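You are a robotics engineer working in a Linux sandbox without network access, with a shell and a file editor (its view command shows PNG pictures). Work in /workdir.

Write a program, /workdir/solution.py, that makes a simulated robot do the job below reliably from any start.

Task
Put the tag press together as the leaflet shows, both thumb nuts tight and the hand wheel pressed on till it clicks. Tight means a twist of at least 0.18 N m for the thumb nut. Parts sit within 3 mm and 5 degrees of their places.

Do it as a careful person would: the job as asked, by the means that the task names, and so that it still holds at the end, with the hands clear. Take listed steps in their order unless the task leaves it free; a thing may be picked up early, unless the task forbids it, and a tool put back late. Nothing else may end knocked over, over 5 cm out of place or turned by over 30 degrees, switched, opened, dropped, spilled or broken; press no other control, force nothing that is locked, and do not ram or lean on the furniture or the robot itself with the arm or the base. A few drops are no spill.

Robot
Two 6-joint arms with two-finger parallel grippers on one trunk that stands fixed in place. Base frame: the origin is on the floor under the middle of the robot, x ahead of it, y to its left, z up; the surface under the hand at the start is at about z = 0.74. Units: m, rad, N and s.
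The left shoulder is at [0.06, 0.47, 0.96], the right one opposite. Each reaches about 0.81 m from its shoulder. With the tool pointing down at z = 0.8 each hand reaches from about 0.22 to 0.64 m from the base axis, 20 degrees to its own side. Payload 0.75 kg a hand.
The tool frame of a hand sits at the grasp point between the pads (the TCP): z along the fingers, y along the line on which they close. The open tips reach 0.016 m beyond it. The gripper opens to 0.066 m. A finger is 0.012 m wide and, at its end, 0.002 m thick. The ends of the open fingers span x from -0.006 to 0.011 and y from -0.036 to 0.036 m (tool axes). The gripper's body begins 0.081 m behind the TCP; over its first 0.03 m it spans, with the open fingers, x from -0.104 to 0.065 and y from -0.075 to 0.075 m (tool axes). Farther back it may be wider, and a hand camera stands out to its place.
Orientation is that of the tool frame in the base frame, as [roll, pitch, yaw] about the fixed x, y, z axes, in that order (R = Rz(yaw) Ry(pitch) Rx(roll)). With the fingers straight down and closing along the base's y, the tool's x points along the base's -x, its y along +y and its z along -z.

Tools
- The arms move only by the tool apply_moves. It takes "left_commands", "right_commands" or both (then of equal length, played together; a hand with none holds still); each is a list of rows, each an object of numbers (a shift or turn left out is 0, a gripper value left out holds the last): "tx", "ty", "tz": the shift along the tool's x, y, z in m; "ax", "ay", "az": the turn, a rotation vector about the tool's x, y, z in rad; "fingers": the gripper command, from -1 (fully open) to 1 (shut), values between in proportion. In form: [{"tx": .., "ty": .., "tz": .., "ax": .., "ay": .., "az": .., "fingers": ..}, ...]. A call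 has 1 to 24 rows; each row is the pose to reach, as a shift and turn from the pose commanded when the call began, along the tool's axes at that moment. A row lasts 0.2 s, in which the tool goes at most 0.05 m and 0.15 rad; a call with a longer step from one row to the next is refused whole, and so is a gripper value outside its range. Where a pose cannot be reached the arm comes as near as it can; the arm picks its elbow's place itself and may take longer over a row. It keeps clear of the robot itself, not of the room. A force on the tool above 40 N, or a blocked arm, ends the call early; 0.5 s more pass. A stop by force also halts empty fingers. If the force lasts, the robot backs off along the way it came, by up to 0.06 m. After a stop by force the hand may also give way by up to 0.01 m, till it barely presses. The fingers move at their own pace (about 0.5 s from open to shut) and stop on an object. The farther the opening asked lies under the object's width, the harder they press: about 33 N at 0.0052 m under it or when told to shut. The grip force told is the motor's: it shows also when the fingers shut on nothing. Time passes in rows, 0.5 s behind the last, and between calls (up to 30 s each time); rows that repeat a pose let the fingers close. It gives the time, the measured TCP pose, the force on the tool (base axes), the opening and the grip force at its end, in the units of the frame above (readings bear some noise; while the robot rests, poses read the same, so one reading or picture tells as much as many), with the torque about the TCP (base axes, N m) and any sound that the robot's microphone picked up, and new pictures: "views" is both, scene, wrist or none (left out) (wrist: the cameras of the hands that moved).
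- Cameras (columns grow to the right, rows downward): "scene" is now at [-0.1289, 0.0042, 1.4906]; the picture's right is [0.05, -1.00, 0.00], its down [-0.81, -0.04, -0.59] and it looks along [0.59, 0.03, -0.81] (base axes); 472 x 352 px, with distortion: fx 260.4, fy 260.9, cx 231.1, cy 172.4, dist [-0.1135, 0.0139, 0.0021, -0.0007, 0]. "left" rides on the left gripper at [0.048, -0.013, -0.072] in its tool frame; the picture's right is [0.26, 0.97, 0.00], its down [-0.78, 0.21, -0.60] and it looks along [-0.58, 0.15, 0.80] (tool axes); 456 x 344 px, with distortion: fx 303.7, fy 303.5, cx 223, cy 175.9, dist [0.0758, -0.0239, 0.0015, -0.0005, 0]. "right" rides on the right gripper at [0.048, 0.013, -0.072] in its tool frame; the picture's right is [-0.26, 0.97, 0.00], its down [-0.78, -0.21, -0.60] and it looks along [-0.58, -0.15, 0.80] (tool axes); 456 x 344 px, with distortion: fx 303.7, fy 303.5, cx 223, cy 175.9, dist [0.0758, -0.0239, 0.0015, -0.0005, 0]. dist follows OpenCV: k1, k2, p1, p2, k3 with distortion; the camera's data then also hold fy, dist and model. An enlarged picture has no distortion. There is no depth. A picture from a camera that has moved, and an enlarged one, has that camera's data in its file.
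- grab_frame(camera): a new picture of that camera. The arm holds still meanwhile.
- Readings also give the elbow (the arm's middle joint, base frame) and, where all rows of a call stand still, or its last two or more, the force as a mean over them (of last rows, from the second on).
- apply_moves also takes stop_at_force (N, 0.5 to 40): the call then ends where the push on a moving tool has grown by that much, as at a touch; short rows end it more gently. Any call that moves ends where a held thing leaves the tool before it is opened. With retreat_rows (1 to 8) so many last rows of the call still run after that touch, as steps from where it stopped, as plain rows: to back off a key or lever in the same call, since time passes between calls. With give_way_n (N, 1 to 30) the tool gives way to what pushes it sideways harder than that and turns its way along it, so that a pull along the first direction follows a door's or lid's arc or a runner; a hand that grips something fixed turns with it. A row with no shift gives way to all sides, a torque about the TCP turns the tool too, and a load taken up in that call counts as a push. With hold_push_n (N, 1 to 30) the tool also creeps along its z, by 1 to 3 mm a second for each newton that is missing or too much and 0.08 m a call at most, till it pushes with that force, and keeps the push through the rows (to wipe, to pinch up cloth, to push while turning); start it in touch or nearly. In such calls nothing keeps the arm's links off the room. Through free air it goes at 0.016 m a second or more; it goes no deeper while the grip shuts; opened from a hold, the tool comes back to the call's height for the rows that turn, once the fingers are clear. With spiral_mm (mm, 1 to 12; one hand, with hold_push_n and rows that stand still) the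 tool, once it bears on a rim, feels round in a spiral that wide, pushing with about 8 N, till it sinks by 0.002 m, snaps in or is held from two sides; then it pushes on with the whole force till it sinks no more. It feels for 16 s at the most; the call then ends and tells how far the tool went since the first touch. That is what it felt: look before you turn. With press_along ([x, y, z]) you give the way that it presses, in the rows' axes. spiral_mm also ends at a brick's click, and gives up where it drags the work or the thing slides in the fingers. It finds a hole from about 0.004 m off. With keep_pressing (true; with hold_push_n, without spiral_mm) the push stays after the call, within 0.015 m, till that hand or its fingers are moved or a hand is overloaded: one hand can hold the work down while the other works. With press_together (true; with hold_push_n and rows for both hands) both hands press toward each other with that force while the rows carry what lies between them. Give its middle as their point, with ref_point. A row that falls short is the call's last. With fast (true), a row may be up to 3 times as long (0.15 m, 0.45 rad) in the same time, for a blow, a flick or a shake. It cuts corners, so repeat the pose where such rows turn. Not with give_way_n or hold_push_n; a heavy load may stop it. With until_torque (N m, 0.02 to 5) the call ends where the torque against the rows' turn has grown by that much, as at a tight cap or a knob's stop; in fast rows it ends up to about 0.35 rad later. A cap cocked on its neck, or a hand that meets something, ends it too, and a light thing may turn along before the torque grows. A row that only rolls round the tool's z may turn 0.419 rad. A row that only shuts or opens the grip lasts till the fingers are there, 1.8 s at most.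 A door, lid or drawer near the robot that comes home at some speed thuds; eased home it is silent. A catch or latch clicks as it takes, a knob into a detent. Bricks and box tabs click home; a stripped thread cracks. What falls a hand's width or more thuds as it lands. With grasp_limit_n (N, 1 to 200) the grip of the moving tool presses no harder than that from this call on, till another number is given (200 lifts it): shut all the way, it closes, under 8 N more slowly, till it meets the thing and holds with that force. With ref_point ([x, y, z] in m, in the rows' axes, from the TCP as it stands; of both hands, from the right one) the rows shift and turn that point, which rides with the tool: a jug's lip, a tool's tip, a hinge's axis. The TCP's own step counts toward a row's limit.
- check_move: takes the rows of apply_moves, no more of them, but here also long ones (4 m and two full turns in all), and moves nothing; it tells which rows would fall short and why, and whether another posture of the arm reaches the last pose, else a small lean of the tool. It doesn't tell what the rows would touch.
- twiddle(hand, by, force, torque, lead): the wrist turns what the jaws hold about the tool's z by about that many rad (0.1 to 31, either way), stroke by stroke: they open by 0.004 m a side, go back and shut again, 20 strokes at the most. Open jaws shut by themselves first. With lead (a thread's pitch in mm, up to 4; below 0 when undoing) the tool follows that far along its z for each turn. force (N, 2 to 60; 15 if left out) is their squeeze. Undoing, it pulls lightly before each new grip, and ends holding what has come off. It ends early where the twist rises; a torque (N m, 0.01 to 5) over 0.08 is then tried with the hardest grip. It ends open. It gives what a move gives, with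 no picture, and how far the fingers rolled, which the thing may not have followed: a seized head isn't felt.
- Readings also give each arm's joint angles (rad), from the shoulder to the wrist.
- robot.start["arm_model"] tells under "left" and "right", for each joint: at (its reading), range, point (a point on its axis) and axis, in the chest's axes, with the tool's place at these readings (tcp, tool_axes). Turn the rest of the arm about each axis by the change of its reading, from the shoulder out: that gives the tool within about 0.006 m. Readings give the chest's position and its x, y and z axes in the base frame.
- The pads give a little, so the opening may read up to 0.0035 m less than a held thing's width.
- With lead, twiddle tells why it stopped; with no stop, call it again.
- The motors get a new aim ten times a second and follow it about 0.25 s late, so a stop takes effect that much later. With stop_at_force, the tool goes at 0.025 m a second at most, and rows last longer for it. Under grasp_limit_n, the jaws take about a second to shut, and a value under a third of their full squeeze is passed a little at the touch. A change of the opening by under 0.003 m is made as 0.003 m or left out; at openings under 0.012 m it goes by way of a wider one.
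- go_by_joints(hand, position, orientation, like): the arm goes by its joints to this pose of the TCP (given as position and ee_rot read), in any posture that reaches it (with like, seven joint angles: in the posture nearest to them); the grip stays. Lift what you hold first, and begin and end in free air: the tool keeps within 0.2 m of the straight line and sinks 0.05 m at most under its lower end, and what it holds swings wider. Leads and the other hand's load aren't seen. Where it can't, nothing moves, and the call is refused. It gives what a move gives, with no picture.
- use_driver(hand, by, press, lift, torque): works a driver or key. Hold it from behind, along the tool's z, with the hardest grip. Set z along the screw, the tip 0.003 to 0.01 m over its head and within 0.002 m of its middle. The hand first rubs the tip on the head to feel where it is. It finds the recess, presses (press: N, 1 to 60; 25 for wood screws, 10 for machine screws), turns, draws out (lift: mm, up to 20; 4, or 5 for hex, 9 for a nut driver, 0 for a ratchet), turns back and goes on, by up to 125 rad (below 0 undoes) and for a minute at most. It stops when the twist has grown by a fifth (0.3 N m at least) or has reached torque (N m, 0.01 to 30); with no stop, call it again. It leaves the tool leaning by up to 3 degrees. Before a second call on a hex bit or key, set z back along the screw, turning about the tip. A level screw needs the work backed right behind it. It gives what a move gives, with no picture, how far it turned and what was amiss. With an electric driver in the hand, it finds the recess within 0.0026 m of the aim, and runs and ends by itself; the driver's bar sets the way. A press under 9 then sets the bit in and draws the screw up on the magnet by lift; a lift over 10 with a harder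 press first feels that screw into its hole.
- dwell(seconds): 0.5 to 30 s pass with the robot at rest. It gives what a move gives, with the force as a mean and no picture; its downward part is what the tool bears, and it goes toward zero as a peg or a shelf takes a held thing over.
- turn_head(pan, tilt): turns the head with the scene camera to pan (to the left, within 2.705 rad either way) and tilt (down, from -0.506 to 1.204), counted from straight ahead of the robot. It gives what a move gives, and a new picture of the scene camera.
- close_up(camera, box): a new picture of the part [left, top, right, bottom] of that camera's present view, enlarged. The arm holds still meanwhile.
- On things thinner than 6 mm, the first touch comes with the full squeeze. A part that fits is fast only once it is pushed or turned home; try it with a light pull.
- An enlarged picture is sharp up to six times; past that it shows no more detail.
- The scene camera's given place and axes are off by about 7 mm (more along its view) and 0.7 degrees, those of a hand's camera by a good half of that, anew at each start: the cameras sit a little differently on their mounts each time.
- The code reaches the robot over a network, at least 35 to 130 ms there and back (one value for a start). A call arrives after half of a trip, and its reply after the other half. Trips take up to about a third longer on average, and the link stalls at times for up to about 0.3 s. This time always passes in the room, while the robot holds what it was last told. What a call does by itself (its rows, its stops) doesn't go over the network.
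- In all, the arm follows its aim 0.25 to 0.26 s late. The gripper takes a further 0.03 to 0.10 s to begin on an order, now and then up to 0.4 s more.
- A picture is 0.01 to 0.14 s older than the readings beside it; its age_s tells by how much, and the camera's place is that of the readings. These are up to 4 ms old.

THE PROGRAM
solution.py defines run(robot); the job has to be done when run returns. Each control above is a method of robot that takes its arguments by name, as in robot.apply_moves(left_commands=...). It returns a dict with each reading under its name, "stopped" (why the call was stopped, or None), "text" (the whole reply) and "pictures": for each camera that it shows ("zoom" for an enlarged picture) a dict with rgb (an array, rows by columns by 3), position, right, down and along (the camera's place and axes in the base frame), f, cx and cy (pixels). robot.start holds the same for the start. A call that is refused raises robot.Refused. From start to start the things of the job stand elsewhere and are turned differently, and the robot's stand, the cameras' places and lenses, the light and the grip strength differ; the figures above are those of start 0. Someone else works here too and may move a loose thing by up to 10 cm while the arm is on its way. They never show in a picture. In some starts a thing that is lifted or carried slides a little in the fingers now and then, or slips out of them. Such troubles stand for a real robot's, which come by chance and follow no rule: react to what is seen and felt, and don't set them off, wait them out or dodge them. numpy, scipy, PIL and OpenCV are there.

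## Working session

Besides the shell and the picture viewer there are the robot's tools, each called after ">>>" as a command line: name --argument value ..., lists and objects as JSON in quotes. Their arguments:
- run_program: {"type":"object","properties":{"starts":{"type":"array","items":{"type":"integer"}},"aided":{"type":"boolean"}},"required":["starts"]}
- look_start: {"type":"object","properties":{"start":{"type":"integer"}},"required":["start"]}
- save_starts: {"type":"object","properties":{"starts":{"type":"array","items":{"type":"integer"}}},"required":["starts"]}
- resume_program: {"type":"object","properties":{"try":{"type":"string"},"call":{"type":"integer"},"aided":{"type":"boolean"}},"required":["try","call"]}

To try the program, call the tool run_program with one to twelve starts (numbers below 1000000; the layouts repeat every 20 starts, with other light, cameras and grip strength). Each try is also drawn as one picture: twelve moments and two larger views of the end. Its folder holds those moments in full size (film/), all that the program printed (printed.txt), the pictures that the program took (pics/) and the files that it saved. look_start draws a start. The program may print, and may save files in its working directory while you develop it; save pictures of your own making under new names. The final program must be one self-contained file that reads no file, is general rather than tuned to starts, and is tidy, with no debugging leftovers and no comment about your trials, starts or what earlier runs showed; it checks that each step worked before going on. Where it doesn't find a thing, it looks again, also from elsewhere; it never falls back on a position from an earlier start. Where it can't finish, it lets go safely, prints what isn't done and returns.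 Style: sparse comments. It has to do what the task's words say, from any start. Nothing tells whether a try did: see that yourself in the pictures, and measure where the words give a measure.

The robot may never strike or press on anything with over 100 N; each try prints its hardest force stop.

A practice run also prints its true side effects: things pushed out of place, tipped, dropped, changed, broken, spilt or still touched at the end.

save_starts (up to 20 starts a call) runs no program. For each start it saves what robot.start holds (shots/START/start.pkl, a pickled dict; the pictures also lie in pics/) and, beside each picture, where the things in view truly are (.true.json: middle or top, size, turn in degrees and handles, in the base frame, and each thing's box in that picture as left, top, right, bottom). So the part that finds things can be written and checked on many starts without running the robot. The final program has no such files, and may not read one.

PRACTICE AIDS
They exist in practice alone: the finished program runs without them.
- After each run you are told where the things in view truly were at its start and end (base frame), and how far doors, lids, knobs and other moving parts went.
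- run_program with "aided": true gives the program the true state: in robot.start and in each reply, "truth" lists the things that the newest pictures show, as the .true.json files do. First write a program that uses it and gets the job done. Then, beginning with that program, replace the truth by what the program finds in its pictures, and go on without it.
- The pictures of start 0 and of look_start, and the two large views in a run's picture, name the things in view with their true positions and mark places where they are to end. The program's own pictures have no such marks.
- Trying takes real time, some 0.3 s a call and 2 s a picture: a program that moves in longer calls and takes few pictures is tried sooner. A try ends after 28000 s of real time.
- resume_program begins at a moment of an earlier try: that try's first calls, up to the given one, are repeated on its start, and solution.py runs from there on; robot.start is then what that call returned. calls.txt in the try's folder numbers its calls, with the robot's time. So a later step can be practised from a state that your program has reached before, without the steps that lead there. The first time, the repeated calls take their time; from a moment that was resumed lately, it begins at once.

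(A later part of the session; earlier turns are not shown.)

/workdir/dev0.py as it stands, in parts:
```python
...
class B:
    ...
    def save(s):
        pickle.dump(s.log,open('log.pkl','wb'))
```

>>> run_program --starts '[112,113,114,115,116,117,118,119,120,121,122,123]'

```text
start 112: the program ran to its end; ended at 1381 s after 746 calls; force stops 0; side effects: none; picture: runs/063_start112/film.png
truly, at the start (base frame, m): forked bearing middle [0.361, 0.171, 0.772], turned -37.0 degrees; brass pressure block middle [0.329, 0.047, 0.755], turned 63.0 degrees; forked bearing middle [0.337, 0.241, 0.772], turned 109.0 degrees; brass pressure block middle [0.309, -0.089, 0.755], turned 58.0 degrees; black roller middle [0.415, 0.215, 0.76], turned -1.0 degrees; steel roller middle [0.475, 0.205, 0.76], turned 1.0 degrees; press bed plate middle [0.54, 0.222, 0.76], turned 0.0 degrees; press bridge middle [0.538, -0.12, 0.76], turned -90.0 degrees; thumb nut middle [0.531, -0.208, 0.754], turned 39.0 degrees; thumb nut middle [0.387, -0.096, 0.754], turned -28.0 degrees; hand wheel middle [0.412, -0.161, 0.76], turned -172.0 degrees; tag press frame middle [0.45, 0.04, 0.807], turned -90.0 degrees; tag press board middle [0.44, 0.04, 0.748], turned -90.0 degrees; tag press leaflet middle [0.715, 0.041, 0.873], turned -89.0 degrees
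truly, at the end (base frame, m): forked bearing middle [0.45, 0.084, 0.796], turned 90.0 degrees; brass pressure block middle [0.45, 0.084, 0.835], turned 90.0 degrees; forked bearing middle [0.45, -0.002, 0.796], turned -90.0 degrees; brass pressure block middle [0.45, -0.003, 0.835], turned -90.0 degrees; black roller middle [0.45, 0.04, 0.785], turned 1.0 degrees; steel roller middle [0.45, 0.031, 0.821], turned 1.0 degrees; press bed plate middle [0.451, 0.04, 0.803], turned -90.0 degrees; press bridge middle [0.451, 0.04, 0.85], turned -90.0 degrees; thumb nut middle [0.47, -0.002, 0.862], turned 106.0 degrees; thumb nut middle [0.43, 0.083, 0.862], turned 14.0 degrees; hand wheel middle [0.451, -0.037, 0.821], turned 0.0 degrees
A thumb nut is tight, at 0.33 N m.
A thumb nut is tight, at 0.34 N m.
The press is assembled.

start 113: the program ran to its end; ended at 1459 s after 730 calls; force stops 0; side effects: none; picture: runs/063_start113/film.png
truly, at the start (base frame, m): forked bearing middle [0.366, 0.052, 0.772], turned 101.0 degrees; brass pressure block middle [0.443, -0.177, 0.755], turned 152.0 degrees; forked bearing middle [0.349, 0.172, 0.772], turned 159.0 degrees; brass pressure block middle [0.274, -0.31, 0.75], turned 0.0 degrees; black roller middle [0.415, 0.115, 0.76], turned -1.0 degrees; steel roller middle [0.475, 0.105, 0.76], turned 1.0 degrees; press bed plate middle [0.54, 0.122, 0.76], turned 0.0 degrees; press bridge middle [0.538, -0.22, 0.76], turned -90.0 degrees; thumb nut middle [0.342, -0.288, 0.754], turned 103.0 degrees; thumb nut middle [0.507, -0.309, 0.754], turned -83.0 degrees; hand wheel middle [0.308, -0.073, 0.76], turned 92.0 degrees; tag press frame middle [0.45, -0.06, 0.807], turned -90.0 degrees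; tag press board middle [0.44, -0.06, 0.748], turned -90.0 degrees
truly, at the end (base frame, m): forked bearing middle [0.45, -0.017, 0.796], turned 90.0 degrees; brass pressure block middle [0.45, -0.017, 0.835], turned 90.0 degrees; black roller middle [0.45, -0.059, 0.785], turned 180.0 degrees; steel roller middle [0.449, -0.069, 0.821], turned -1.0 degrees; press bed plate middle [0.45, -0.059, 0.803], turned 90.0 degrees; press bridge middle [0.451, -0.059, 0.85], turned 90.0 degrees; thumb nut middle [0.43, -0.017, 0.862], turned -151.0 degrees; thumb nut middle [0.469, -0.103, 0.862], turned -104.0 degrees; hand wheel middle [0.448, -0.137, 0.821], turned -1.0 degrees; tea towel middle [0.643, 0.377, 0.762], its own corners [[0.779, 0.391, 0.741], [0.659, 0.439, 0.741], [0.516, 0.293, 0.741], [0.623, 0.431, 0.77]], 20% lying open
A thumb nut is tight, at 0.33 N m.
A thumb nut is tight, at 0.37 N m.
The press is assembled.

start 114: the program ran to its end; ended at 1273 s after 682 calls; force stops 0; side effects: none; picture: runs/063_start114/film.png
truly, at the start (base frame, m): forked bearing middle [0.362, 0.072, 0.772], turned -58.0 degrees; brass pressure block middle [0.296, -0.224, 0.755], turned 107.0 degrees; forked bearing middle [0.345, 0.125, 0.772], turned -90.0 degrees; brass pressure block middle [0.466, -0.182, 0.755], turned 114.0 degrees; black roller middle [0.415, 0.115, 0.76], turned 0.0 degrees; steel roller middle [0.475, 0.104, 0.76], turned 1.0 degrees; press bed plate middle [0.54, 0.122, 0.76], turned 0.0 degrees; press bridge middle [0.538, -0.22, 0.76], turned -90.0 degrees; thumb nut middle [0.343, -0.308, 0.754], turned -168.0 degrees; thumb nut middle [0.312, -0.122, 0.754], turned -89.0 degrees; hand wheel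 middle [0.411, -0.311, 0.76], turned 6.0 degrees; tag press frame middle [0.45, -0.06, 0.807], turned -90.0 degrees; tag press board middle [0.44, -0.06, 0.748], turned -90.0 degrees
truly, at the end (base frame, m): forked bearing middle [0.45, -0.103, 0.796], turned -91.0 degrees; forked bearing middle [0.451, -0.017, 0.796], turned 89.0 degrees; brass pressure block middle [0.451, -0.017, 0.835], turned 90.0 degrees; black roller middle [0.45, -0.061, 0.785], turned -1.0 degrees; steel roller middle [0.45, -0.07, 0.821], turned -1.0 degrees; press bed plate middle [0.452, -0.06, 0.803], turned 90.0 degrees; press bridge middle [0.45, -0.061, 0.85], turned -90.0 degrees; thumb nut middle [0.431, -0.017, 0.862], turned 59.0 degrees; thumb nut middle [0.47, -0.103, 0.862], turned -105.0 degrees; hand wheel middle [0.449, -0.138, 0.821], turned 179.0 degrees; tea towel middle [0.643, 0.377, 0.762], its own corners [[0.779, 0.391, 0.741], [0.659, 0.439, 0.741], [0.516, 0.293, 0.741], [0.623, 0.43, 0.77]], 20% lying open
A thumb nut is tight, at 0.38 N m.
A thumb nut is tight, at 0.36 N m.
The press is assembled.

start 115: the program ran to its end; ended at 1431 s after 771 calls; force stops 0; side effects: none; picture: runs/063_start115/film.png
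truly, at the start (base frame, m): forked bearing middle [0.367, 0.159, 0.772], turned 59.0 degrees; brass pressure block middle [0.301, 0.06, 0.755], turned 175.0 degrees; forked bearing middle [0.342, 0.207, 0.772], turned 7.0 degrees; brass pressure block middle [0.351, -0.176, 0.755], turned 93.0 degrees; black roller middle [0.415, 0.215, 0.76], turned 0.0 degrees; steel roller middle [0.475, 0.204, 0.76], turned 1.0 degrees; press bed plate middle [0.54, 0.222, 0.76], turned 0.0 degrees; press bridge middle [0.538, -0.12, 0.76], turned -90.0 degrees; thumb nut middle [0.567, -0.214, 0.754], turned 80.0 degrees; thumb nut middle [0.325, -0.229, 0.754], turned -117.0 degrees; hand wheel middle [0.352, -0.117, 0.76], turned -158.0 degrees; tag press frame middle [0.45, 0.04, 0.807], turned -90.0 degrees; tea towel middle [0.643, 0.477, 0.762], its own corners [[0.779, 0.491, 0.741], [0.659, 0.539, 0.741], [0.516, 0.393, 0.741], [0.623, 0.53, 0.77]], 20% lying open; tag press board middle [0.44, 0.04, 0.748], turned -90.0 degrees
truly, at the end (base frame, m): forked bearing middle [0.451, 0.081, 0.796], turned -89.0 degrees; brass pressure block middle [0.451, 0.081, 0.835], turned 91.0 degrees; forked bearing middle [0.453, -0.006, 0.796], turned -89.0 degrees; brass pressure block middle [0.452, -0.005, 0.835], turned -89.0 degrees; black roller middle [0.452, 0.038, 0.785], turned -179.0 degrees; steel roller middle [0.452, 0.028, 0.821], turned 1.0 degrees; press bed plate middle [0.452, 0.037, 0.803], turned -89.0 degrees; press bridge middle [0.452, 0.038, 0.85], turned -89.0 degrees; thumb nut middle [0.472, -0.005, 0.862], turned 117.0 degrees; thumb nut middle [0.431, 0.08, 0.862], turned 3.0 degrees; hand wheel middle [0.453, -0.04, 0.821], turned -179.0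 degrees; tea towel middle [0.643, 0.477, 0.762], its own corners [[0.779, 0.491, 0.741], [0.659, 0.539, 0.741], [0.516, 0.393, 0.741], [0.623, 0.53, 0.77]], 20% lying open
A thumb nut is tight, at 0.35 N m.
A thumb nut is tight, at 0.34 N m.
The press is assembled.

start 116: the program ran to its end; ended at 1384 s after 669 calls; force stops 0; side effects: none; picture: runs/063_start116/film.png
truly, at the start (base frame, m): forked bearing middle [0.345, 0.065, 0.772], turned -90.0 degrees; brass pressure block middle [0.31, -0.009, 0.755], turned 13.0 degrees; forked bearing middle [0.34, 0.16, 0.772], turned -103.0 degrees; brass pressure block middle [0.382, -0.224, 0.755], turned -52.0 degrees; black roller middle [0.415, 0.115, 0.76], turned -1.0 degrees; steel roller middle [0.475, 0.105, 0.76], turned 1.0 degrees; press bed plate middle [0.54, 0.122, 0.76], turned 0.0 degrees; press bridge middle [0.538, -0.22, 0.76], turned -90.0 degrees; thumb nut middle [0.323, -0.128, 0.754], turned -84.0 degrees; thumb nut middle [0.287, -0.326, 0.751], turned 30.0 degrees; hand wheel middle [0.455, -0.256, 0.76], turned 158.0 degrees; tag press frame middle [0.45, -0.06, 0.807], turned -90.0 degrees; tag press board middle [0.44, -0.06, 0.748], turned -90.0 degrees
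truly, at the end (base frame, m): forked bearing middle [0.451, -0.103, 0.796], turned -90.0 degrees; brass pressure block middle [0.451, -0.017, 0.835], turned 90.0 degrees; forked bearing middle [0.45, -0.017, 0.796], turned 90.0 degrees; black roller middle [0.451, -0.06, 0.785], turned -179.0 degrees; steel roller middle [0.451, -0.07, 0.821], turned 0.0 degrees; press bed plate middle [0.451, -0.06, 0.803], turned 90.0 degrees; press bridge middle [0.45, -0.06, 0.85], turned 90.0 degrees; thumb nut middle [0.471, -0.103, 0.862], turned -117.0 degrees; thumb nut middle [0.43, -0.017, 0.862], turned 147.0 degrees; hand wheel middle [0.451, -0.137, 0.821], turned 0.0 degrees; tea towel middle [0.643, 0.377, 0.762], its own corners [[0.779, 0.391, 0.741], [0.659, 0.439, 0.741], [0.516, 0.293, 0.741], [0.623, 0.431, 0.77]], 20% lying open
Trying again: the brass block has moved
A thumb nut is tight, at 0.40 N m.
A thumb nut is tight, at 0.52 N m.
The press is assembled.

start 117: the program ran to its end; ended at 1573 s after 855 calls; force stops 0; side effects: none; picture: runs/063_start117/film.png
truly, at the start (base frame, m): forked bearing middle [0.402, 0.039, 0.772], turned 81.0 degrees; brass pressure block middle [0.375, -0.063, 0.755], turned 110.0 degrees; forked bearing middle [0.407, 0.111, 0.772], turned 96.0 degrees; brass pressure block middle [0.402, -0.296, 0.755], turned 26.0 degrees; black roller middle [0.465, 0.115, 0.76], turned 0.0 degrees; steel roller middle [0.525, 0.104, 0.76], turned 1.0 degrees; press bed plate middle [0.59, 0.122, 0.76], turned 0.0 degrees; press bridge middle [0.588, -0.22, 0.76], turned -90.0 degrees; thumb nut middle [0.465, -0.243, 0.754], turned -8.0 degrees; thumb nut middle [0.336, -0.211, 0.751],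 turned 92.0 degrees; hand wheel middle [0.519, -0.337, 0.76], turned -49.0 degrees; tag press frame middle [0.5, -0.06, 0.807], turned -90.0 degrees; tag press board middle [0.49, -0.06, 0.748], turned -90.0 degrees
truly, at the end (base frame, m): forked bearing middle [0.502, -0.103, 0.796], turned 90.0 degrees; brass pressure block middle [0.503, -0.016, 0.835], turned 89.0 degrees; forked bearing middle [0.502, -0.016, 0.796], turned 89.0 degrees; black roller middle [0.502, -0.058, 0.785], turned 0.0 degrees; steel roller middle [0.502, -0.069, 0.821], turned 68.0 degrees; press bed plate middle [0.504, -0.059, 0.803], turned 89.0 degrees; press bridge middle [0.501, -0.06, 0.85], turned -90.0 degrees; thumb nut middle [0.522, -0.103, 0.862], turned -5.0 degrees; thumb nut middle [0.483, -0.016, 0.862], turned -129.0 degrees; hand wheel middle [0.501, -0.137, 0.821], turned 179.0 degrees
Trying again: the brass block slipped out of the fingers
A thumb nut is tight, at 0.44 N m.
A thumb nut is tight, at 0.40 N m.
The press is assembled.

start 118: the program ran to its end; ended at 1586 s after 812 calls; force stops 0; side effects: none; picture: runs/063_start118/film.png
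truly, at the start (base frame, m): forked bearing middle [0.399, 0.052, 0.772], turned 8.0 degrees; brass pressure block middle [0.435, -0.38, 0.749], turned -168.0 degrees; forked bearing middle [0.406, 0.187, 0.772], turned -98.0 degrees; brass pressure block middle [0.363, -0.113, 0.755], turned -4.0 degrees; black roller middle [0.465, 0.115, 0.76], turned -1.0 degrees; steel roller middle [0.525, 0.105, 0.76], turned 1.0 degrees; press bed plate middle [0.59, 0.122, 0.76], turned 0.0 degrees; press bridge middle [0.588, -0.22, 0.76], turned -90.0 degrees; thumb nut middle [0.369, -0.23, 0.754], turned 52.0 degrees; thumb nut middle [0.425, -0.257, 0.754], turned -106.0 degrees; hand wheel middle [0.559, -0.339, 0.76], turned 28.0 degrees; tag press frame middle [0.5, -0.06, 0.807], turned -90.0 degrees; tag press board middle [0.49, -0.06, 0.748], turned -90.0 degrees
truly, at the end (base frame, m): forked bearing middle [0.5, -0.101, 0.796], turned -91.0 degrees; brass pressure block middle [0.501, -0.014, 0.835], turned 89.0 degrees; forked bearing middle [0.501, -0.014, 0.796], turned -91.0 degrees; brass pressure block middle [0.499, -0.1, 0.835], turned -91.0 degrees; black roller middle [0.5, -0.057, 0.785], turned -1.0 degrees; steel roller middle [0.5, -0.067, 0.821], turned -1.0 degrees; press bed plate middle [0.5, -0.057, 0.803], turned 89.0 degrees; press bridge middle [0.5, -0.057, 0.85], turned -91.0 degrees; thumb nut middle [0.519, -0.101, 0.862], turned 6.0 degrees; thumb nut middle [0.481, -0.014, 0.862], turned 26.0 degrees; hand wheel middle [0.499, -0.135, 0.821], turned 179.0 degrees
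A thumb nut is tight, at 0.34 N m.
A thumb nut is tight, at 0.33 N m.
The press is assembled.

start 119: the program ran to its end; ended at 1268 s after 632 calls; force stops 0; side effects: none; picture: runs/063_start119/film.png
truly, at the start (base frame, m): forked bearing middle [0.295, 0.115, 0.772], turned -90.0 degrees; brass pressure block middle [0.268, -0.267, 0.755], turned 26.0 degrees; forked bearing middle [0.297, 0.227, 0.772], turned -50.0 degrees; brass pressure block middle [0.335, -0.176, 0.755], turned -173.0 degrees; black roller middle [0.365, 0.165, 0.76], turned 0.0 degrees; steel roller middle [0.425, 0.154, 0.76], turned 1.0 degrees; press bed plate middle [0.49, 0.172, 0.76], turned 0.0 degrees; press bridge middle [0.488, -0.17, 0.76], turned -90.0 degrees; thumb nut middle [0.264, 0.018, 0.754], turned -127.0 degrees; thumb nut middle [0.281, -0.142, 0.754], turned -104.0 degrees; hand wheel middle [0.466, -0.269, 0.76], turned 180.0 degrees; tag press frame middle [0.4, -0.01, 0.807], turned -90.0 degrees; tag press board middle [0.39, -0.01, 0.748], turned -90.0 degrees; tea towel middle [0.593, 0.427, 0.762], its own corners [[0.729, 0.441, 0.741], [0.609, 0.489, 0.741], [0.466, 0.343, 0.741], [0.573, 0.48, 0.77]], 20% lying open
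truly, at the end (base frame, m): forked bearing middle [0.4, 0.033, 0.796], turned -90.0 degrees; brass pressure block middle [0.4, 0.033, 0.835], turned -90.0 degrees; forked bearing middle [0.4, -0.053, 0.796], turned 90.0 degrees; black roller middle [0.4, -0.011, 0.785], turned 0.0 degrees; steel roller middle [0.4, -0.02, 0.821], turned 0.0 degrees; press bed plate middle [0.402, -0.01, 0.803], turned -90.0 degrees; press bridge middle [0.399, -0.01, 0.85], turned -90.0 degrees; thumb nut middle [0.38, 0.033, 0.862], turned -136.0 degrees; thumb nut middle [0.42, -0.053, 0.862], turned -149.0 degrees; hand wheel middle [0.4, -0.087, 0.821], turned 0.0 degrees; tea towel middle [0.593, 0.427, 0.762], its own corners [[0.729, 0.441, 0.741], [0.609, 0.489, 0.741], [0.466, 0.343, 0.741], [0.573, 0.48, 0.77]], 20% lying open
A thumb nut is tight, at 0.37 N m.
A thumb nut is tight, at 0.37 N m.
The press is assembled.

start 120: the program ran to its end; ended at 1526 s after 786 calls; force stops 0; side effects: none; picture: runs/063_start120/film.png
truly, at the start (base frame, m): forked bearing middle [0.394, 0.287, 0.772], turned 124.0 degrees; brass pressure block middle [0.433, -0.159, 0.755], turned 166.0 degrees; forked bearing middle [0.381, 0.34, 0.772], turned 156.0 degrees; brass pressure block middle [0.523, -0.019, 0.755], turned 99.0 degrees; black roller middle [0.465, 0.265, 0.76], turned 0.0 degrees; steel roller middle [0.525, 0.254, 0.76], turned 1.0 degrees; press bed plate middle [0.59, 0.272, 0.76], turned 0.0 degrees; press bridge middle [0.588, -0.07, 0.76], turned -90.0 degrees; thumb nut middle [0.449, -0.091, 0.754], turned -21.0 degrees; thumb nut middle [0.347, 0.158, 0.754], turned -158.0 degrees; hand wheel middle [0.533, -0.21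, 0.757], turned 148.0 degrees; tag press frame middle [0.5, 0.09, 0.807], turned -90.0 degrees; tag press board middle [0.49, 0.09, 0.748], turned -90.0 degrees; tea towel middle [0.693, 0.527, 0.762], its own corners [[0.829, 0.541, 0.741], [0.709, 0.589, 0.741], [0.566, 0.443, 0.741], [0.673, 0.58, 0.77]], 20% lying open
truly, at the end (base frame, m): forked bearing middle [0.49, 0.045, 0.796], turned -95.0 degrees; brass pressure block middle [0.497, 0.131, 0.835], turned -95.0 degrees; forked bearing middle [0.497, 0.131, 0.796], turned -95.0 degrees; brass pressure block middle [0.491, 0.045, 0.835], turned 85.0 degrees; black roller middle [0.494, 0.088, 0.785], turned 175.0 degrees; steel roller middle [0.493, 0.078, 0.821], turned -4.0 degrees; press bed plate middle [0.495, 0.088, 0.803], turned 85.0 degrees; press bridge middle [0.494, 0.088, 0.85], turned -94.0 degrees; thumb nut middle [0.51, 0.044, 0.862], turned 21.0 degrees; thumb nut middle [0.477, 0.132, 0.862], turned 173.0 degrees; hand wheel middle [0.487, 0.011, 0.821], turned 175.0 degrees
A thumb nut is tight, at 0.48 N m.
A thumb nut is tight, at 0.41 N m.
The press is assembled.

start 121: the program ran to its end; ended at 1413 s after 733 calls; force stops 0; side effects: none; picture: runs/063_start121/film.png
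truly, at the start (base frame, m): forked bearing middle [0.366, 0.05, 0.772], turned 28.0 degrees; brass pressure block middle [0.474, -0.292, 0.755], turned 138.0 degrees; forked bearing middle [0.344, 0.156, 0.772], turned 52.0 degrees; brass pressure block middle [0.384, -0.317, 0.755], turned -168.0 degrees; black roller middle [0.415, 0.115, 0.76], turned 0.0 degrees; steel roller middle [0.475, 0.105, 0.76], turned 1.0 degrees; press bed plate middle [0.54, 0.122, 0.76], turned 0.0 degrees; press bridge middle [0.538, -0.22, 0.76], turned -90.0 degrees; thumb nut middle [0.317, -0.298, 0.754], turned 127.0 degrees; thumb nut middle [0.325, -0.232, 0.754], turned 172.0 degrees; hand wheel middle [0.317, -0.108, 0.76], turned -110.0 degrees; tag press frame middle [0.45, -0.06, 0.807], turned -90.0 degrees; tag press board middle [0.44, -0.06, 0.748], turned -90.0 degrees
truly, at the end (base frame, m): forked bearing middle [0.448, -0.102, 0.796], turned -91.0 degrees; forked bearing middle [0.451, -0.015, 0.796], turned -92.0 degrees; brass pressure block middle [0.45, -0.015, 0.835], turned -92.0 degrees; black roller middle [0.449, -0.058, 0.785], turned -2.0 degrees; steel roller middle [0.449, -0.068, 0.821], turned -2.0 degrees; press bed plate middle [0.449, -0.058, 0.803], turned 88.0 degrees; press bridge middle [0.449, -0.058, 0.85], turned -92.0 degrees; thumb nut middle [0.43, -0.015, 0.862], turned -32.0 degrees; thumb nut middle [0.468, -0.102, 0.862], turned 119.0 degrees; hand wheel middle [0.447, -0.136, 0.821], turned 178.0 degrees; tea towel middle [0.643, 0.377, 0.762], its own corners [[0.779, 0.391, 0.741], [0.659, 0.439, 0.741], [0.516, 0.293, 0.741], [0.623, 0.431, 0.77]], 20% lying open
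Trying again: the brass block is not where it was seen
A thumb nut is tight, at 0.38 N m.
A thumb nut is tight, at 0.41 N m.
The press is assembled.

start 122: the program ran to its end; ended at 1317 s after 672 calls; force stops 0; side effects: none; picture: runs/063_start122/film.png
truly, at the start (base frame, m): forked bearing middle [0.356, 0.051, 0.772], turned 178.0 degrees; brass pressure block middle [0.305, -0.271, 0.755], turned 177.0 degrees; forked bearing middle [0.347, 0.176, 0.772], turned -148.0 degrees; brass pressure block middle [0.33, -0.224, 0.755], turned -73.0 degrees; black roller middle [0.415, 0.115, 0.76], turned 0.0 degrees; steel roller middle [0.475, 0.104, 0.76], turned 1.0 degrees; press bed plate middle [0.54, 0.122, 0.76], turned 0.0 degrees; press bridge middle [0.538, -0.22, 0.76], turned -90.0 degrees; thumb nut middle [0.316, -0.033, 0.754], turned 29.0 degrees; thumb nut middle [0.435, -0.237, 0.754], turned -8.0 degrees; hand wheel middle [0.347, -0.337, 0.76], turned 80.0 degrees; tag press frame middle [0.45, -0.06, 0.807], turned -90.0 degrees; tag press board middle [0.44, -0.06, 0.748], turned -90.0 degrees; tea towel middle [0.643, 0.377, 0.762], its own corners [[0.779, 0.391, 0.741], [0.659, 0.439, 0.741], [0.516, 0.293, 0.741], [0.623, 0.43, 0.77]], 20% lying open; tag press leaflet middle [0.73, -0.065, 0.873], turned -84.0 degrees
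truly, at the end (base frame, m): forked bearing middle [0.449, -0.103, 0.796], turned 89.0 degrees; brass pressure block middle [0.45, -0.016, 0.835], turned -91.0 degrees; forked bearing middle [0.45, -0.016, 0.796], turned 89.0 degrees; black roller middle [0.45, -0.06, 0.785], turned 179.0 degrees; steel roller middle [0.45, -0.069, 0.821], turned -1.0 degrees; press bed plate middle [0.45, -0.059, 0.803], turned 89.0 degrees; press bridge middle [0.449, -0.06, 0.85], turned -91.0 degrees; thumb nut middle [0.469, -0.103, 0.862], turned 103.0 degrees; thumb nut middle [0.43, -0.016, 0.862], turned -58.0 degrees; hand wheel middle [0.449, -0.137, 0.821], turned 179.0 degrees; tea towel middle [0.643, 0.377, 0.762], its own corners [[0.779, 0.391, 0.741], [0.659, 0.439, 0.741], [0.516, 0.293, 0.741], [0.623, 0.43, 0.77]], 20% lying open
A thumb nut is tight, at 0.37 N m.
A thumb nut is tight, at 0.37 N m.
The press is assembled.

start 123: the program ran to its end; ended at 1695 s after 883 calls; force stops 0; side effects: none; picture: runs/063_start123/film.png
truly, at the start (base frame, m): forked bearing middle [0.395, 0.065, 0.772], turned -90.0 degrees; brass pressure block middle [0.539, -0.345, 0.754], turned 151.0 degrees; forked bearing middle [0.41, 0.157, 0.772], turned 152.0 degrees; brass pressure block middle [0.361, -0.329, 0.755], turned -117.0 degrees; black roller middle [0.465, 0.115, 0.76], turned 0.0 degrees; steel roller middle [0.525, 0.104, 0.76], turned 1.0 degrees; press bed plate middle [0.59, 0.122, 0.76], turned 0.0 degrees; press bridge middle [0.588, -0.22, 0.76], turned -90.0 degrees; thumb nut middle [0.401, -0.23, 0.754], turned 6.0 degrees; thumb nut middle [0.498, -0.231, 0.754], turned -153.0 degrees; hand wheel middle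 [0.445, -0.362, 0.757], turned 117.0 degrees; tag press frame middle [0.5, -0.06, 0.807], turned -90.0 degrees; tag press board middle [0.49, -0.06, 0.748], turned -90.0 degrees
truly, at the end (base frame, m): forked bearing middle [0.504, -0.103, 0.796], turned -90.0 degrees; brass pressure block middle [0.503, -0.016, 0.835], turned -90.0 degrees; forked bearing middle [0.504, -0.016, 0.796], turned 90.0 degrees; black roller middle [0.504, -0.059, 0.785], turned -180.0 degrees; steel roller middle [0.504, -0.069, 0.821], turned 0.0 degrees; press bed plate middle [0.502, -0.059, 0.803], turned 90.0 degrees; press bridge middle [0.504, -0.059, 0.85], turned -90.0 degrees; thumb nut middle [0.483, -0.017, 0.862], turned 69.0 degrees; thumb nut middle [0.524, -0.103, 0.862], turned -82.0 degrees; hand wheel middle [0.503, -0.137, 0.821], turned -180.0 degrees
Trying again: the bed plate slipped out of the fingers
A thumb nut is tight, at 0.35 N m.
Trying again: the thumb nut is not where it was seen
A thumb nut is tight, at 0.44 N m.
The press is assembled.
```

```bash
cd /workdir && ls runs/063_start120 runs/063_start120/film; cat runs/063_start120/printed.txt
```

```text
runs/063_start120:
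calls.txt
film
film.png
pics
printed.txt
solution.py

runs/063_start120/film:
00_0s.png
01_53s.png
02_105s.png
03_158s.png
04_226s.png
05_365s.png
06_512s.png
07_798s.png
08_937s.png
09_1101s.png
10_1354s.png
11_1526s.png
A thumb nut is tight, at 0.48 N m.
A thumb nut is tight, at 0.41 N m.
The press is assembled.
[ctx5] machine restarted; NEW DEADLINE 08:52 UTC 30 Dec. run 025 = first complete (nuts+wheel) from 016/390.
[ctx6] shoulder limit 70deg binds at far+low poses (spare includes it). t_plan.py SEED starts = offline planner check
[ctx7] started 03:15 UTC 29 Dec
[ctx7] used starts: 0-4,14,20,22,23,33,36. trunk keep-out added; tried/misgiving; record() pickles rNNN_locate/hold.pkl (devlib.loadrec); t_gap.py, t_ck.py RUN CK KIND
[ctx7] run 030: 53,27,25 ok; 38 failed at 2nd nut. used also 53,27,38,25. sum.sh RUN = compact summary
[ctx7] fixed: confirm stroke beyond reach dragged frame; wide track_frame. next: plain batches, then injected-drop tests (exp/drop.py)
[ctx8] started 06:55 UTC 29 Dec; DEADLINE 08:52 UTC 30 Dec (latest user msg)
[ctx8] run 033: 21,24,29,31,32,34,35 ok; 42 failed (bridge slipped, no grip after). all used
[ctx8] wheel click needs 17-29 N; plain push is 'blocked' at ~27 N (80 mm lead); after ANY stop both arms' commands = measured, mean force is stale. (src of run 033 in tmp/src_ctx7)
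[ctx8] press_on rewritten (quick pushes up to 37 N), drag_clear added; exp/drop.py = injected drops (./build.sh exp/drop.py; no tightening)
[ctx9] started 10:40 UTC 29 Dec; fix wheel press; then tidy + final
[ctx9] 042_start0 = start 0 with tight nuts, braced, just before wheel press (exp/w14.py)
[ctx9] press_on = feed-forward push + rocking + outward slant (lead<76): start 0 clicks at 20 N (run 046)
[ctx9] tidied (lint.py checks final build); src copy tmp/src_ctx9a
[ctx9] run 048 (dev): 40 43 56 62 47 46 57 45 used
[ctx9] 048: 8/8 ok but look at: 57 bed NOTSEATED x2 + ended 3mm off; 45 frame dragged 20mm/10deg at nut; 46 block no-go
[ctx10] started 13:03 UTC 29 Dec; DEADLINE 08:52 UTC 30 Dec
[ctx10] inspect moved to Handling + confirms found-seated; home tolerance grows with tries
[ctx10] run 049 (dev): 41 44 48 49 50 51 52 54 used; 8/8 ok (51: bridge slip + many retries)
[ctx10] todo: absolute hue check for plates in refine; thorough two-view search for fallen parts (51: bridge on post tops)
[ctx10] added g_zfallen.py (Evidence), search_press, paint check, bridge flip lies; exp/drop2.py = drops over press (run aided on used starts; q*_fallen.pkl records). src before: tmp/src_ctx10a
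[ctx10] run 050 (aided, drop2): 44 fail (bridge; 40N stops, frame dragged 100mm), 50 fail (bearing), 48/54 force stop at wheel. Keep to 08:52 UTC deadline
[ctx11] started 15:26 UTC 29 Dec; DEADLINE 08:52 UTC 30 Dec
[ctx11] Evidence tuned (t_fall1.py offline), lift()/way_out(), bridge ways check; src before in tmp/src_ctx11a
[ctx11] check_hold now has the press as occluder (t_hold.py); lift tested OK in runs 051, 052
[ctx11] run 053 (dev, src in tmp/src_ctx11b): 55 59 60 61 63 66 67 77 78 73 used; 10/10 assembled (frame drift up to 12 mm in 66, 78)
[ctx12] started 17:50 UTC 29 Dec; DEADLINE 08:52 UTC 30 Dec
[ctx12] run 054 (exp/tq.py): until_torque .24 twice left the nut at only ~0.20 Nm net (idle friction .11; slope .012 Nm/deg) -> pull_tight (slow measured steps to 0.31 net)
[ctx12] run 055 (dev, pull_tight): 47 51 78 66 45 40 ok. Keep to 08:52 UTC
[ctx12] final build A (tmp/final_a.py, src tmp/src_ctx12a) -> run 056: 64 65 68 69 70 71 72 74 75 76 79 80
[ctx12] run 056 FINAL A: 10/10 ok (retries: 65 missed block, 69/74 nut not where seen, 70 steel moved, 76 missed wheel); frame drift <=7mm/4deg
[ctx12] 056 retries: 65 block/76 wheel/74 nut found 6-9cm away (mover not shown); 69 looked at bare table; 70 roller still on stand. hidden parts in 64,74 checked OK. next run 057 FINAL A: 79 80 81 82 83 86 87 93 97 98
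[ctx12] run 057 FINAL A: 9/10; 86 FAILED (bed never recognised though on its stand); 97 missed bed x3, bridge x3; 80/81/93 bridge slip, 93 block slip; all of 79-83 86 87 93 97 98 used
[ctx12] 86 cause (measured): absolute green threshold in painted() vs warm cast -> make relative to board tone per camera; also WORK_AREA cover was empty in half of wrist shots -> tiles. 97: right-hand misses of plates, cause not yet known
```

View /workdir/runs/063_start120/film.png

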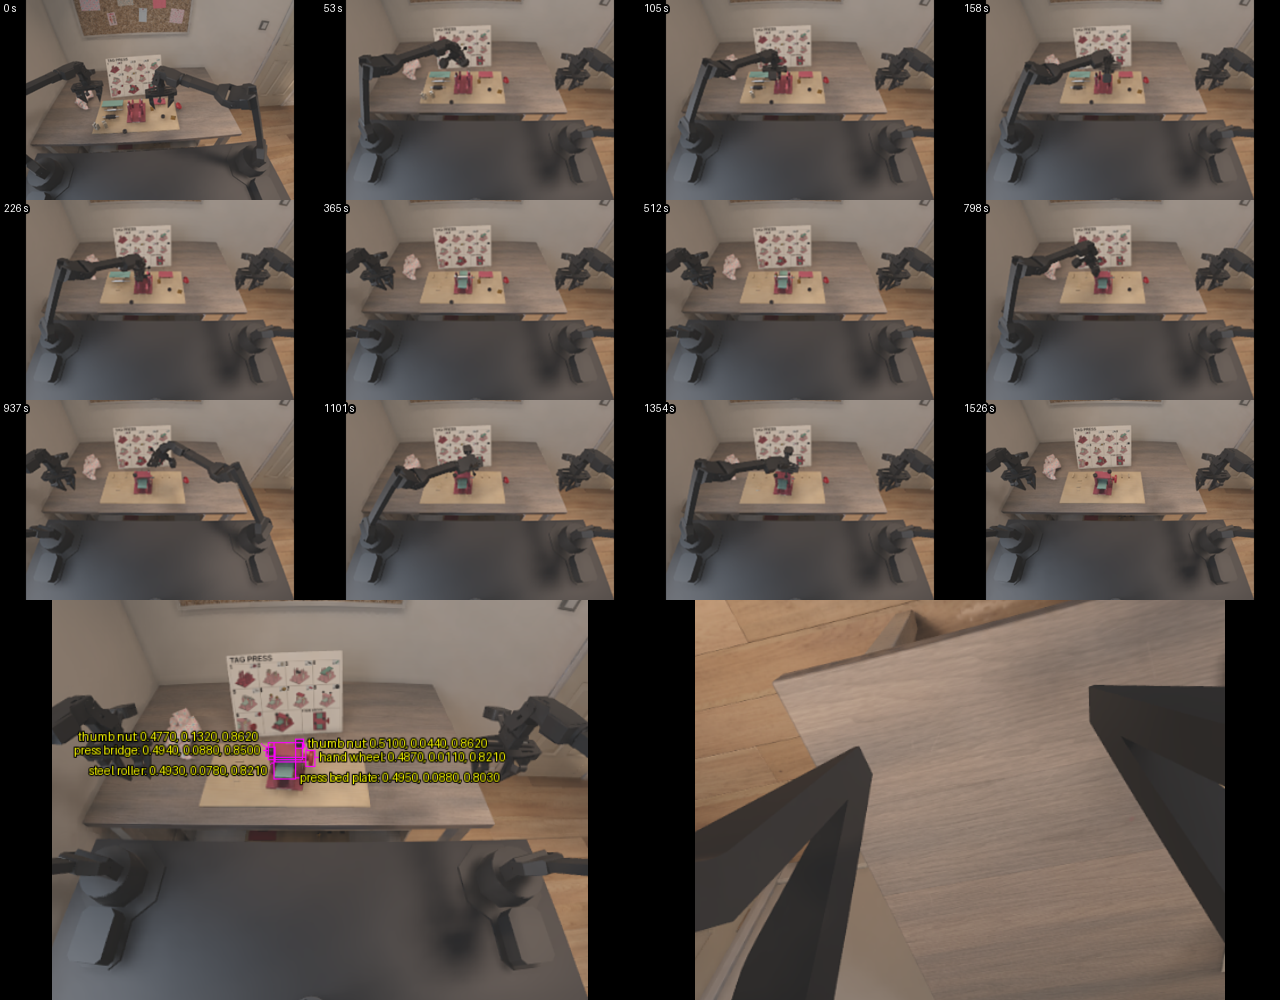

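```bash
cd /workdir && python3 - <<'E'
from PIL import Image
import os
ims=[]
for r in ['050_start44','048_start45','063_start120','063_start112']:
    p=f'runs/{r}/film.png'
    im=Image.open(p); print(r, im.size)
    ims.append(im.crop((200,690,400,840)).resize((800,600),Image.LANCZOS))
W=Image.new('RGB',(1600,1200))
for k,i in enumerate(ims): W.paste(i,((k%2)*800,(k//2)*600))
W.save('tmp/marks.png')
E
```

```text
050_start44 (1280, 1000)
048_start45 (1280, 1000)
063_start120 (1280, 1000)
063_start112 (1280, 1000)
```

View /workdir/tmp/marks.png

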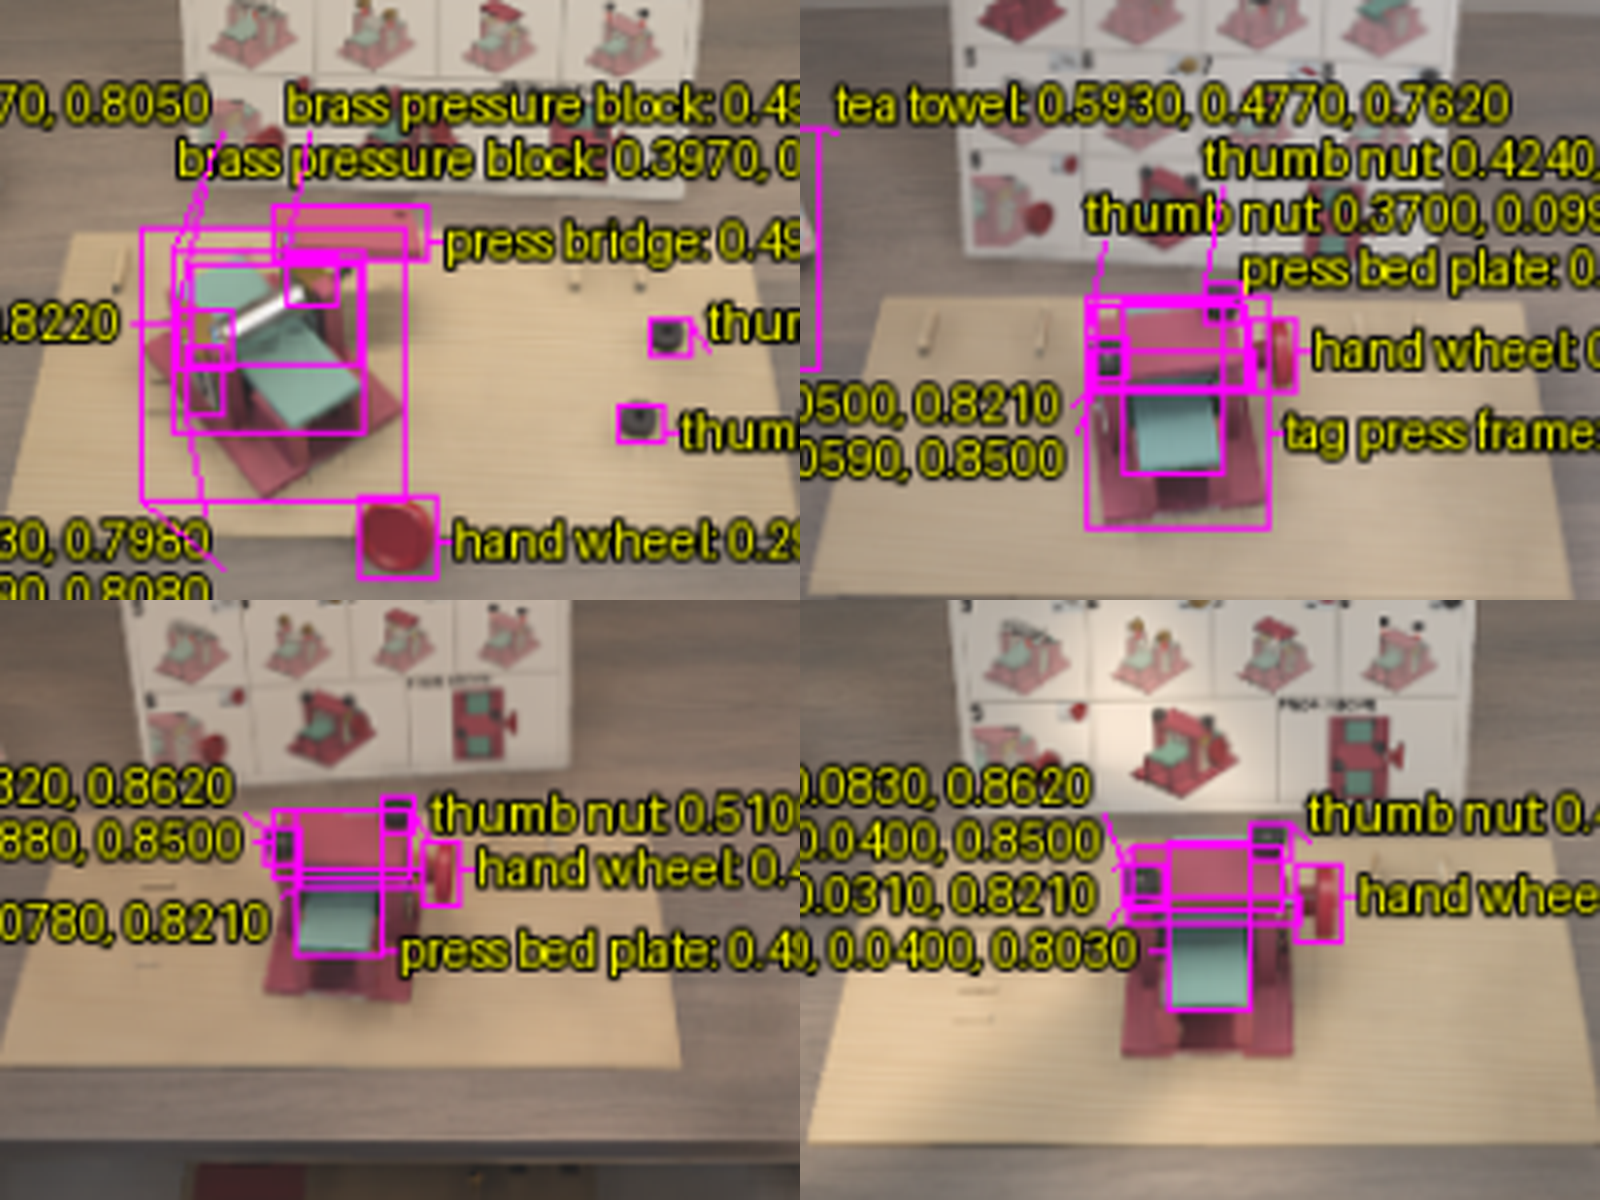

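```bash
cd /workdir && ls runs/063_start113/pics | wc -l; ls runs/063_start113/pics | tail -30; tail -5 runs/063_start113/calls.txt | cut -c1-200; cat sheet.py; cat runs/063_start113/pics/$(ls runs/063_start113/pics | grep json | tail -1) | cut -c1-600
```

```text
366
705_right.json
705_right.png
708_right.json
708_right.png
714_right.json
714_right.png
717_right.json
717_right.png
729_right.json
729_right.png
732_right.json
732_right.png
739_right.json
739_right.png
742_zoom.json
742_zoom.png
743_right.json
743_right.png
745_right.json
745_right.png
752_right.json
752_right.png
755_right.json
755_right.png
758_right.json
758_right.png
763_right.json
763_right.png
765_left.json
765_left.png
726 1449.1 s apply_moves
727 1450.3 s apply_moves
728 1452.2 s apply_moves
729 1453.1 s apply_moves
730 1458.5 s apply_moves
import glob, cv2, numpy as np, json, sys
# sheet.py RUNDIR t0 t1 [cams] -> tmp/a.png
d,t0,t1=sys.argv[1],float(sys.argv[2]),float(sys.argv[3]); cams=sys.argv[4].split(',') if len(sys.argv)>4 else ['left','right','scene','zoom']
out=sys.argv[5] if len(sys.argv)>5 else 'tmp/a.png'
fs=sorted(glob.glob(f'{d}/pics/*.png'), key=lambda f:int(f.split('/')[-1].split('_')[0]))
calls=[l.split() for l in open(f'{d}/calls.txt')]
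pt=[float(c[1]) for c in calls if c[3] in('grab_frame','close_up','turn_head')]
fs=[f for f in fs if not f.split('/')[-1].startswith('000')]
print(len(pt),len(fs))
sel=[(t,f) for t,f in zip(pt,fs) if t0<=t<=t1 and f.split('_')[-1][:-4] in cams]
sel=sel[::max(1,(len(sel)+19)//20)]
ims=[]
for t,f in sel:
    im=cv2.resize(cv2.imread(f),(274,206),interpolation=cv2.INTER_AREA); im=(255*(im/255.)**0.75).astype(np.uint8); cv2.putText(im,f'{t:.0f}s '+f.split('/')[-1][:-4],(4,14),0,.45,(0,255,255)); ims.append(im)
while len(ims)%5: ims.append(0*ims[0])
cv2.imwrite(out,np.vstack([np.hstack(ims[i:i+5]) for i in range(0,len(ims),5)]))
{"position": [0.4736, 0.0836, 0.931], "right": [-0.9405, -0.1877, 0.2834], "down": [-0.2722, 0.9152, -0.2972], "along": [-0.2035, -0.3566, -0.9118], "f": 303.7, "cx": 223.0, "cy": 175.9, "fy": 303.5, "dist": [0.0758, -0.0239, 0.0015, -0.0005, 0], "model": "radial", "age_s": 0.047}
```

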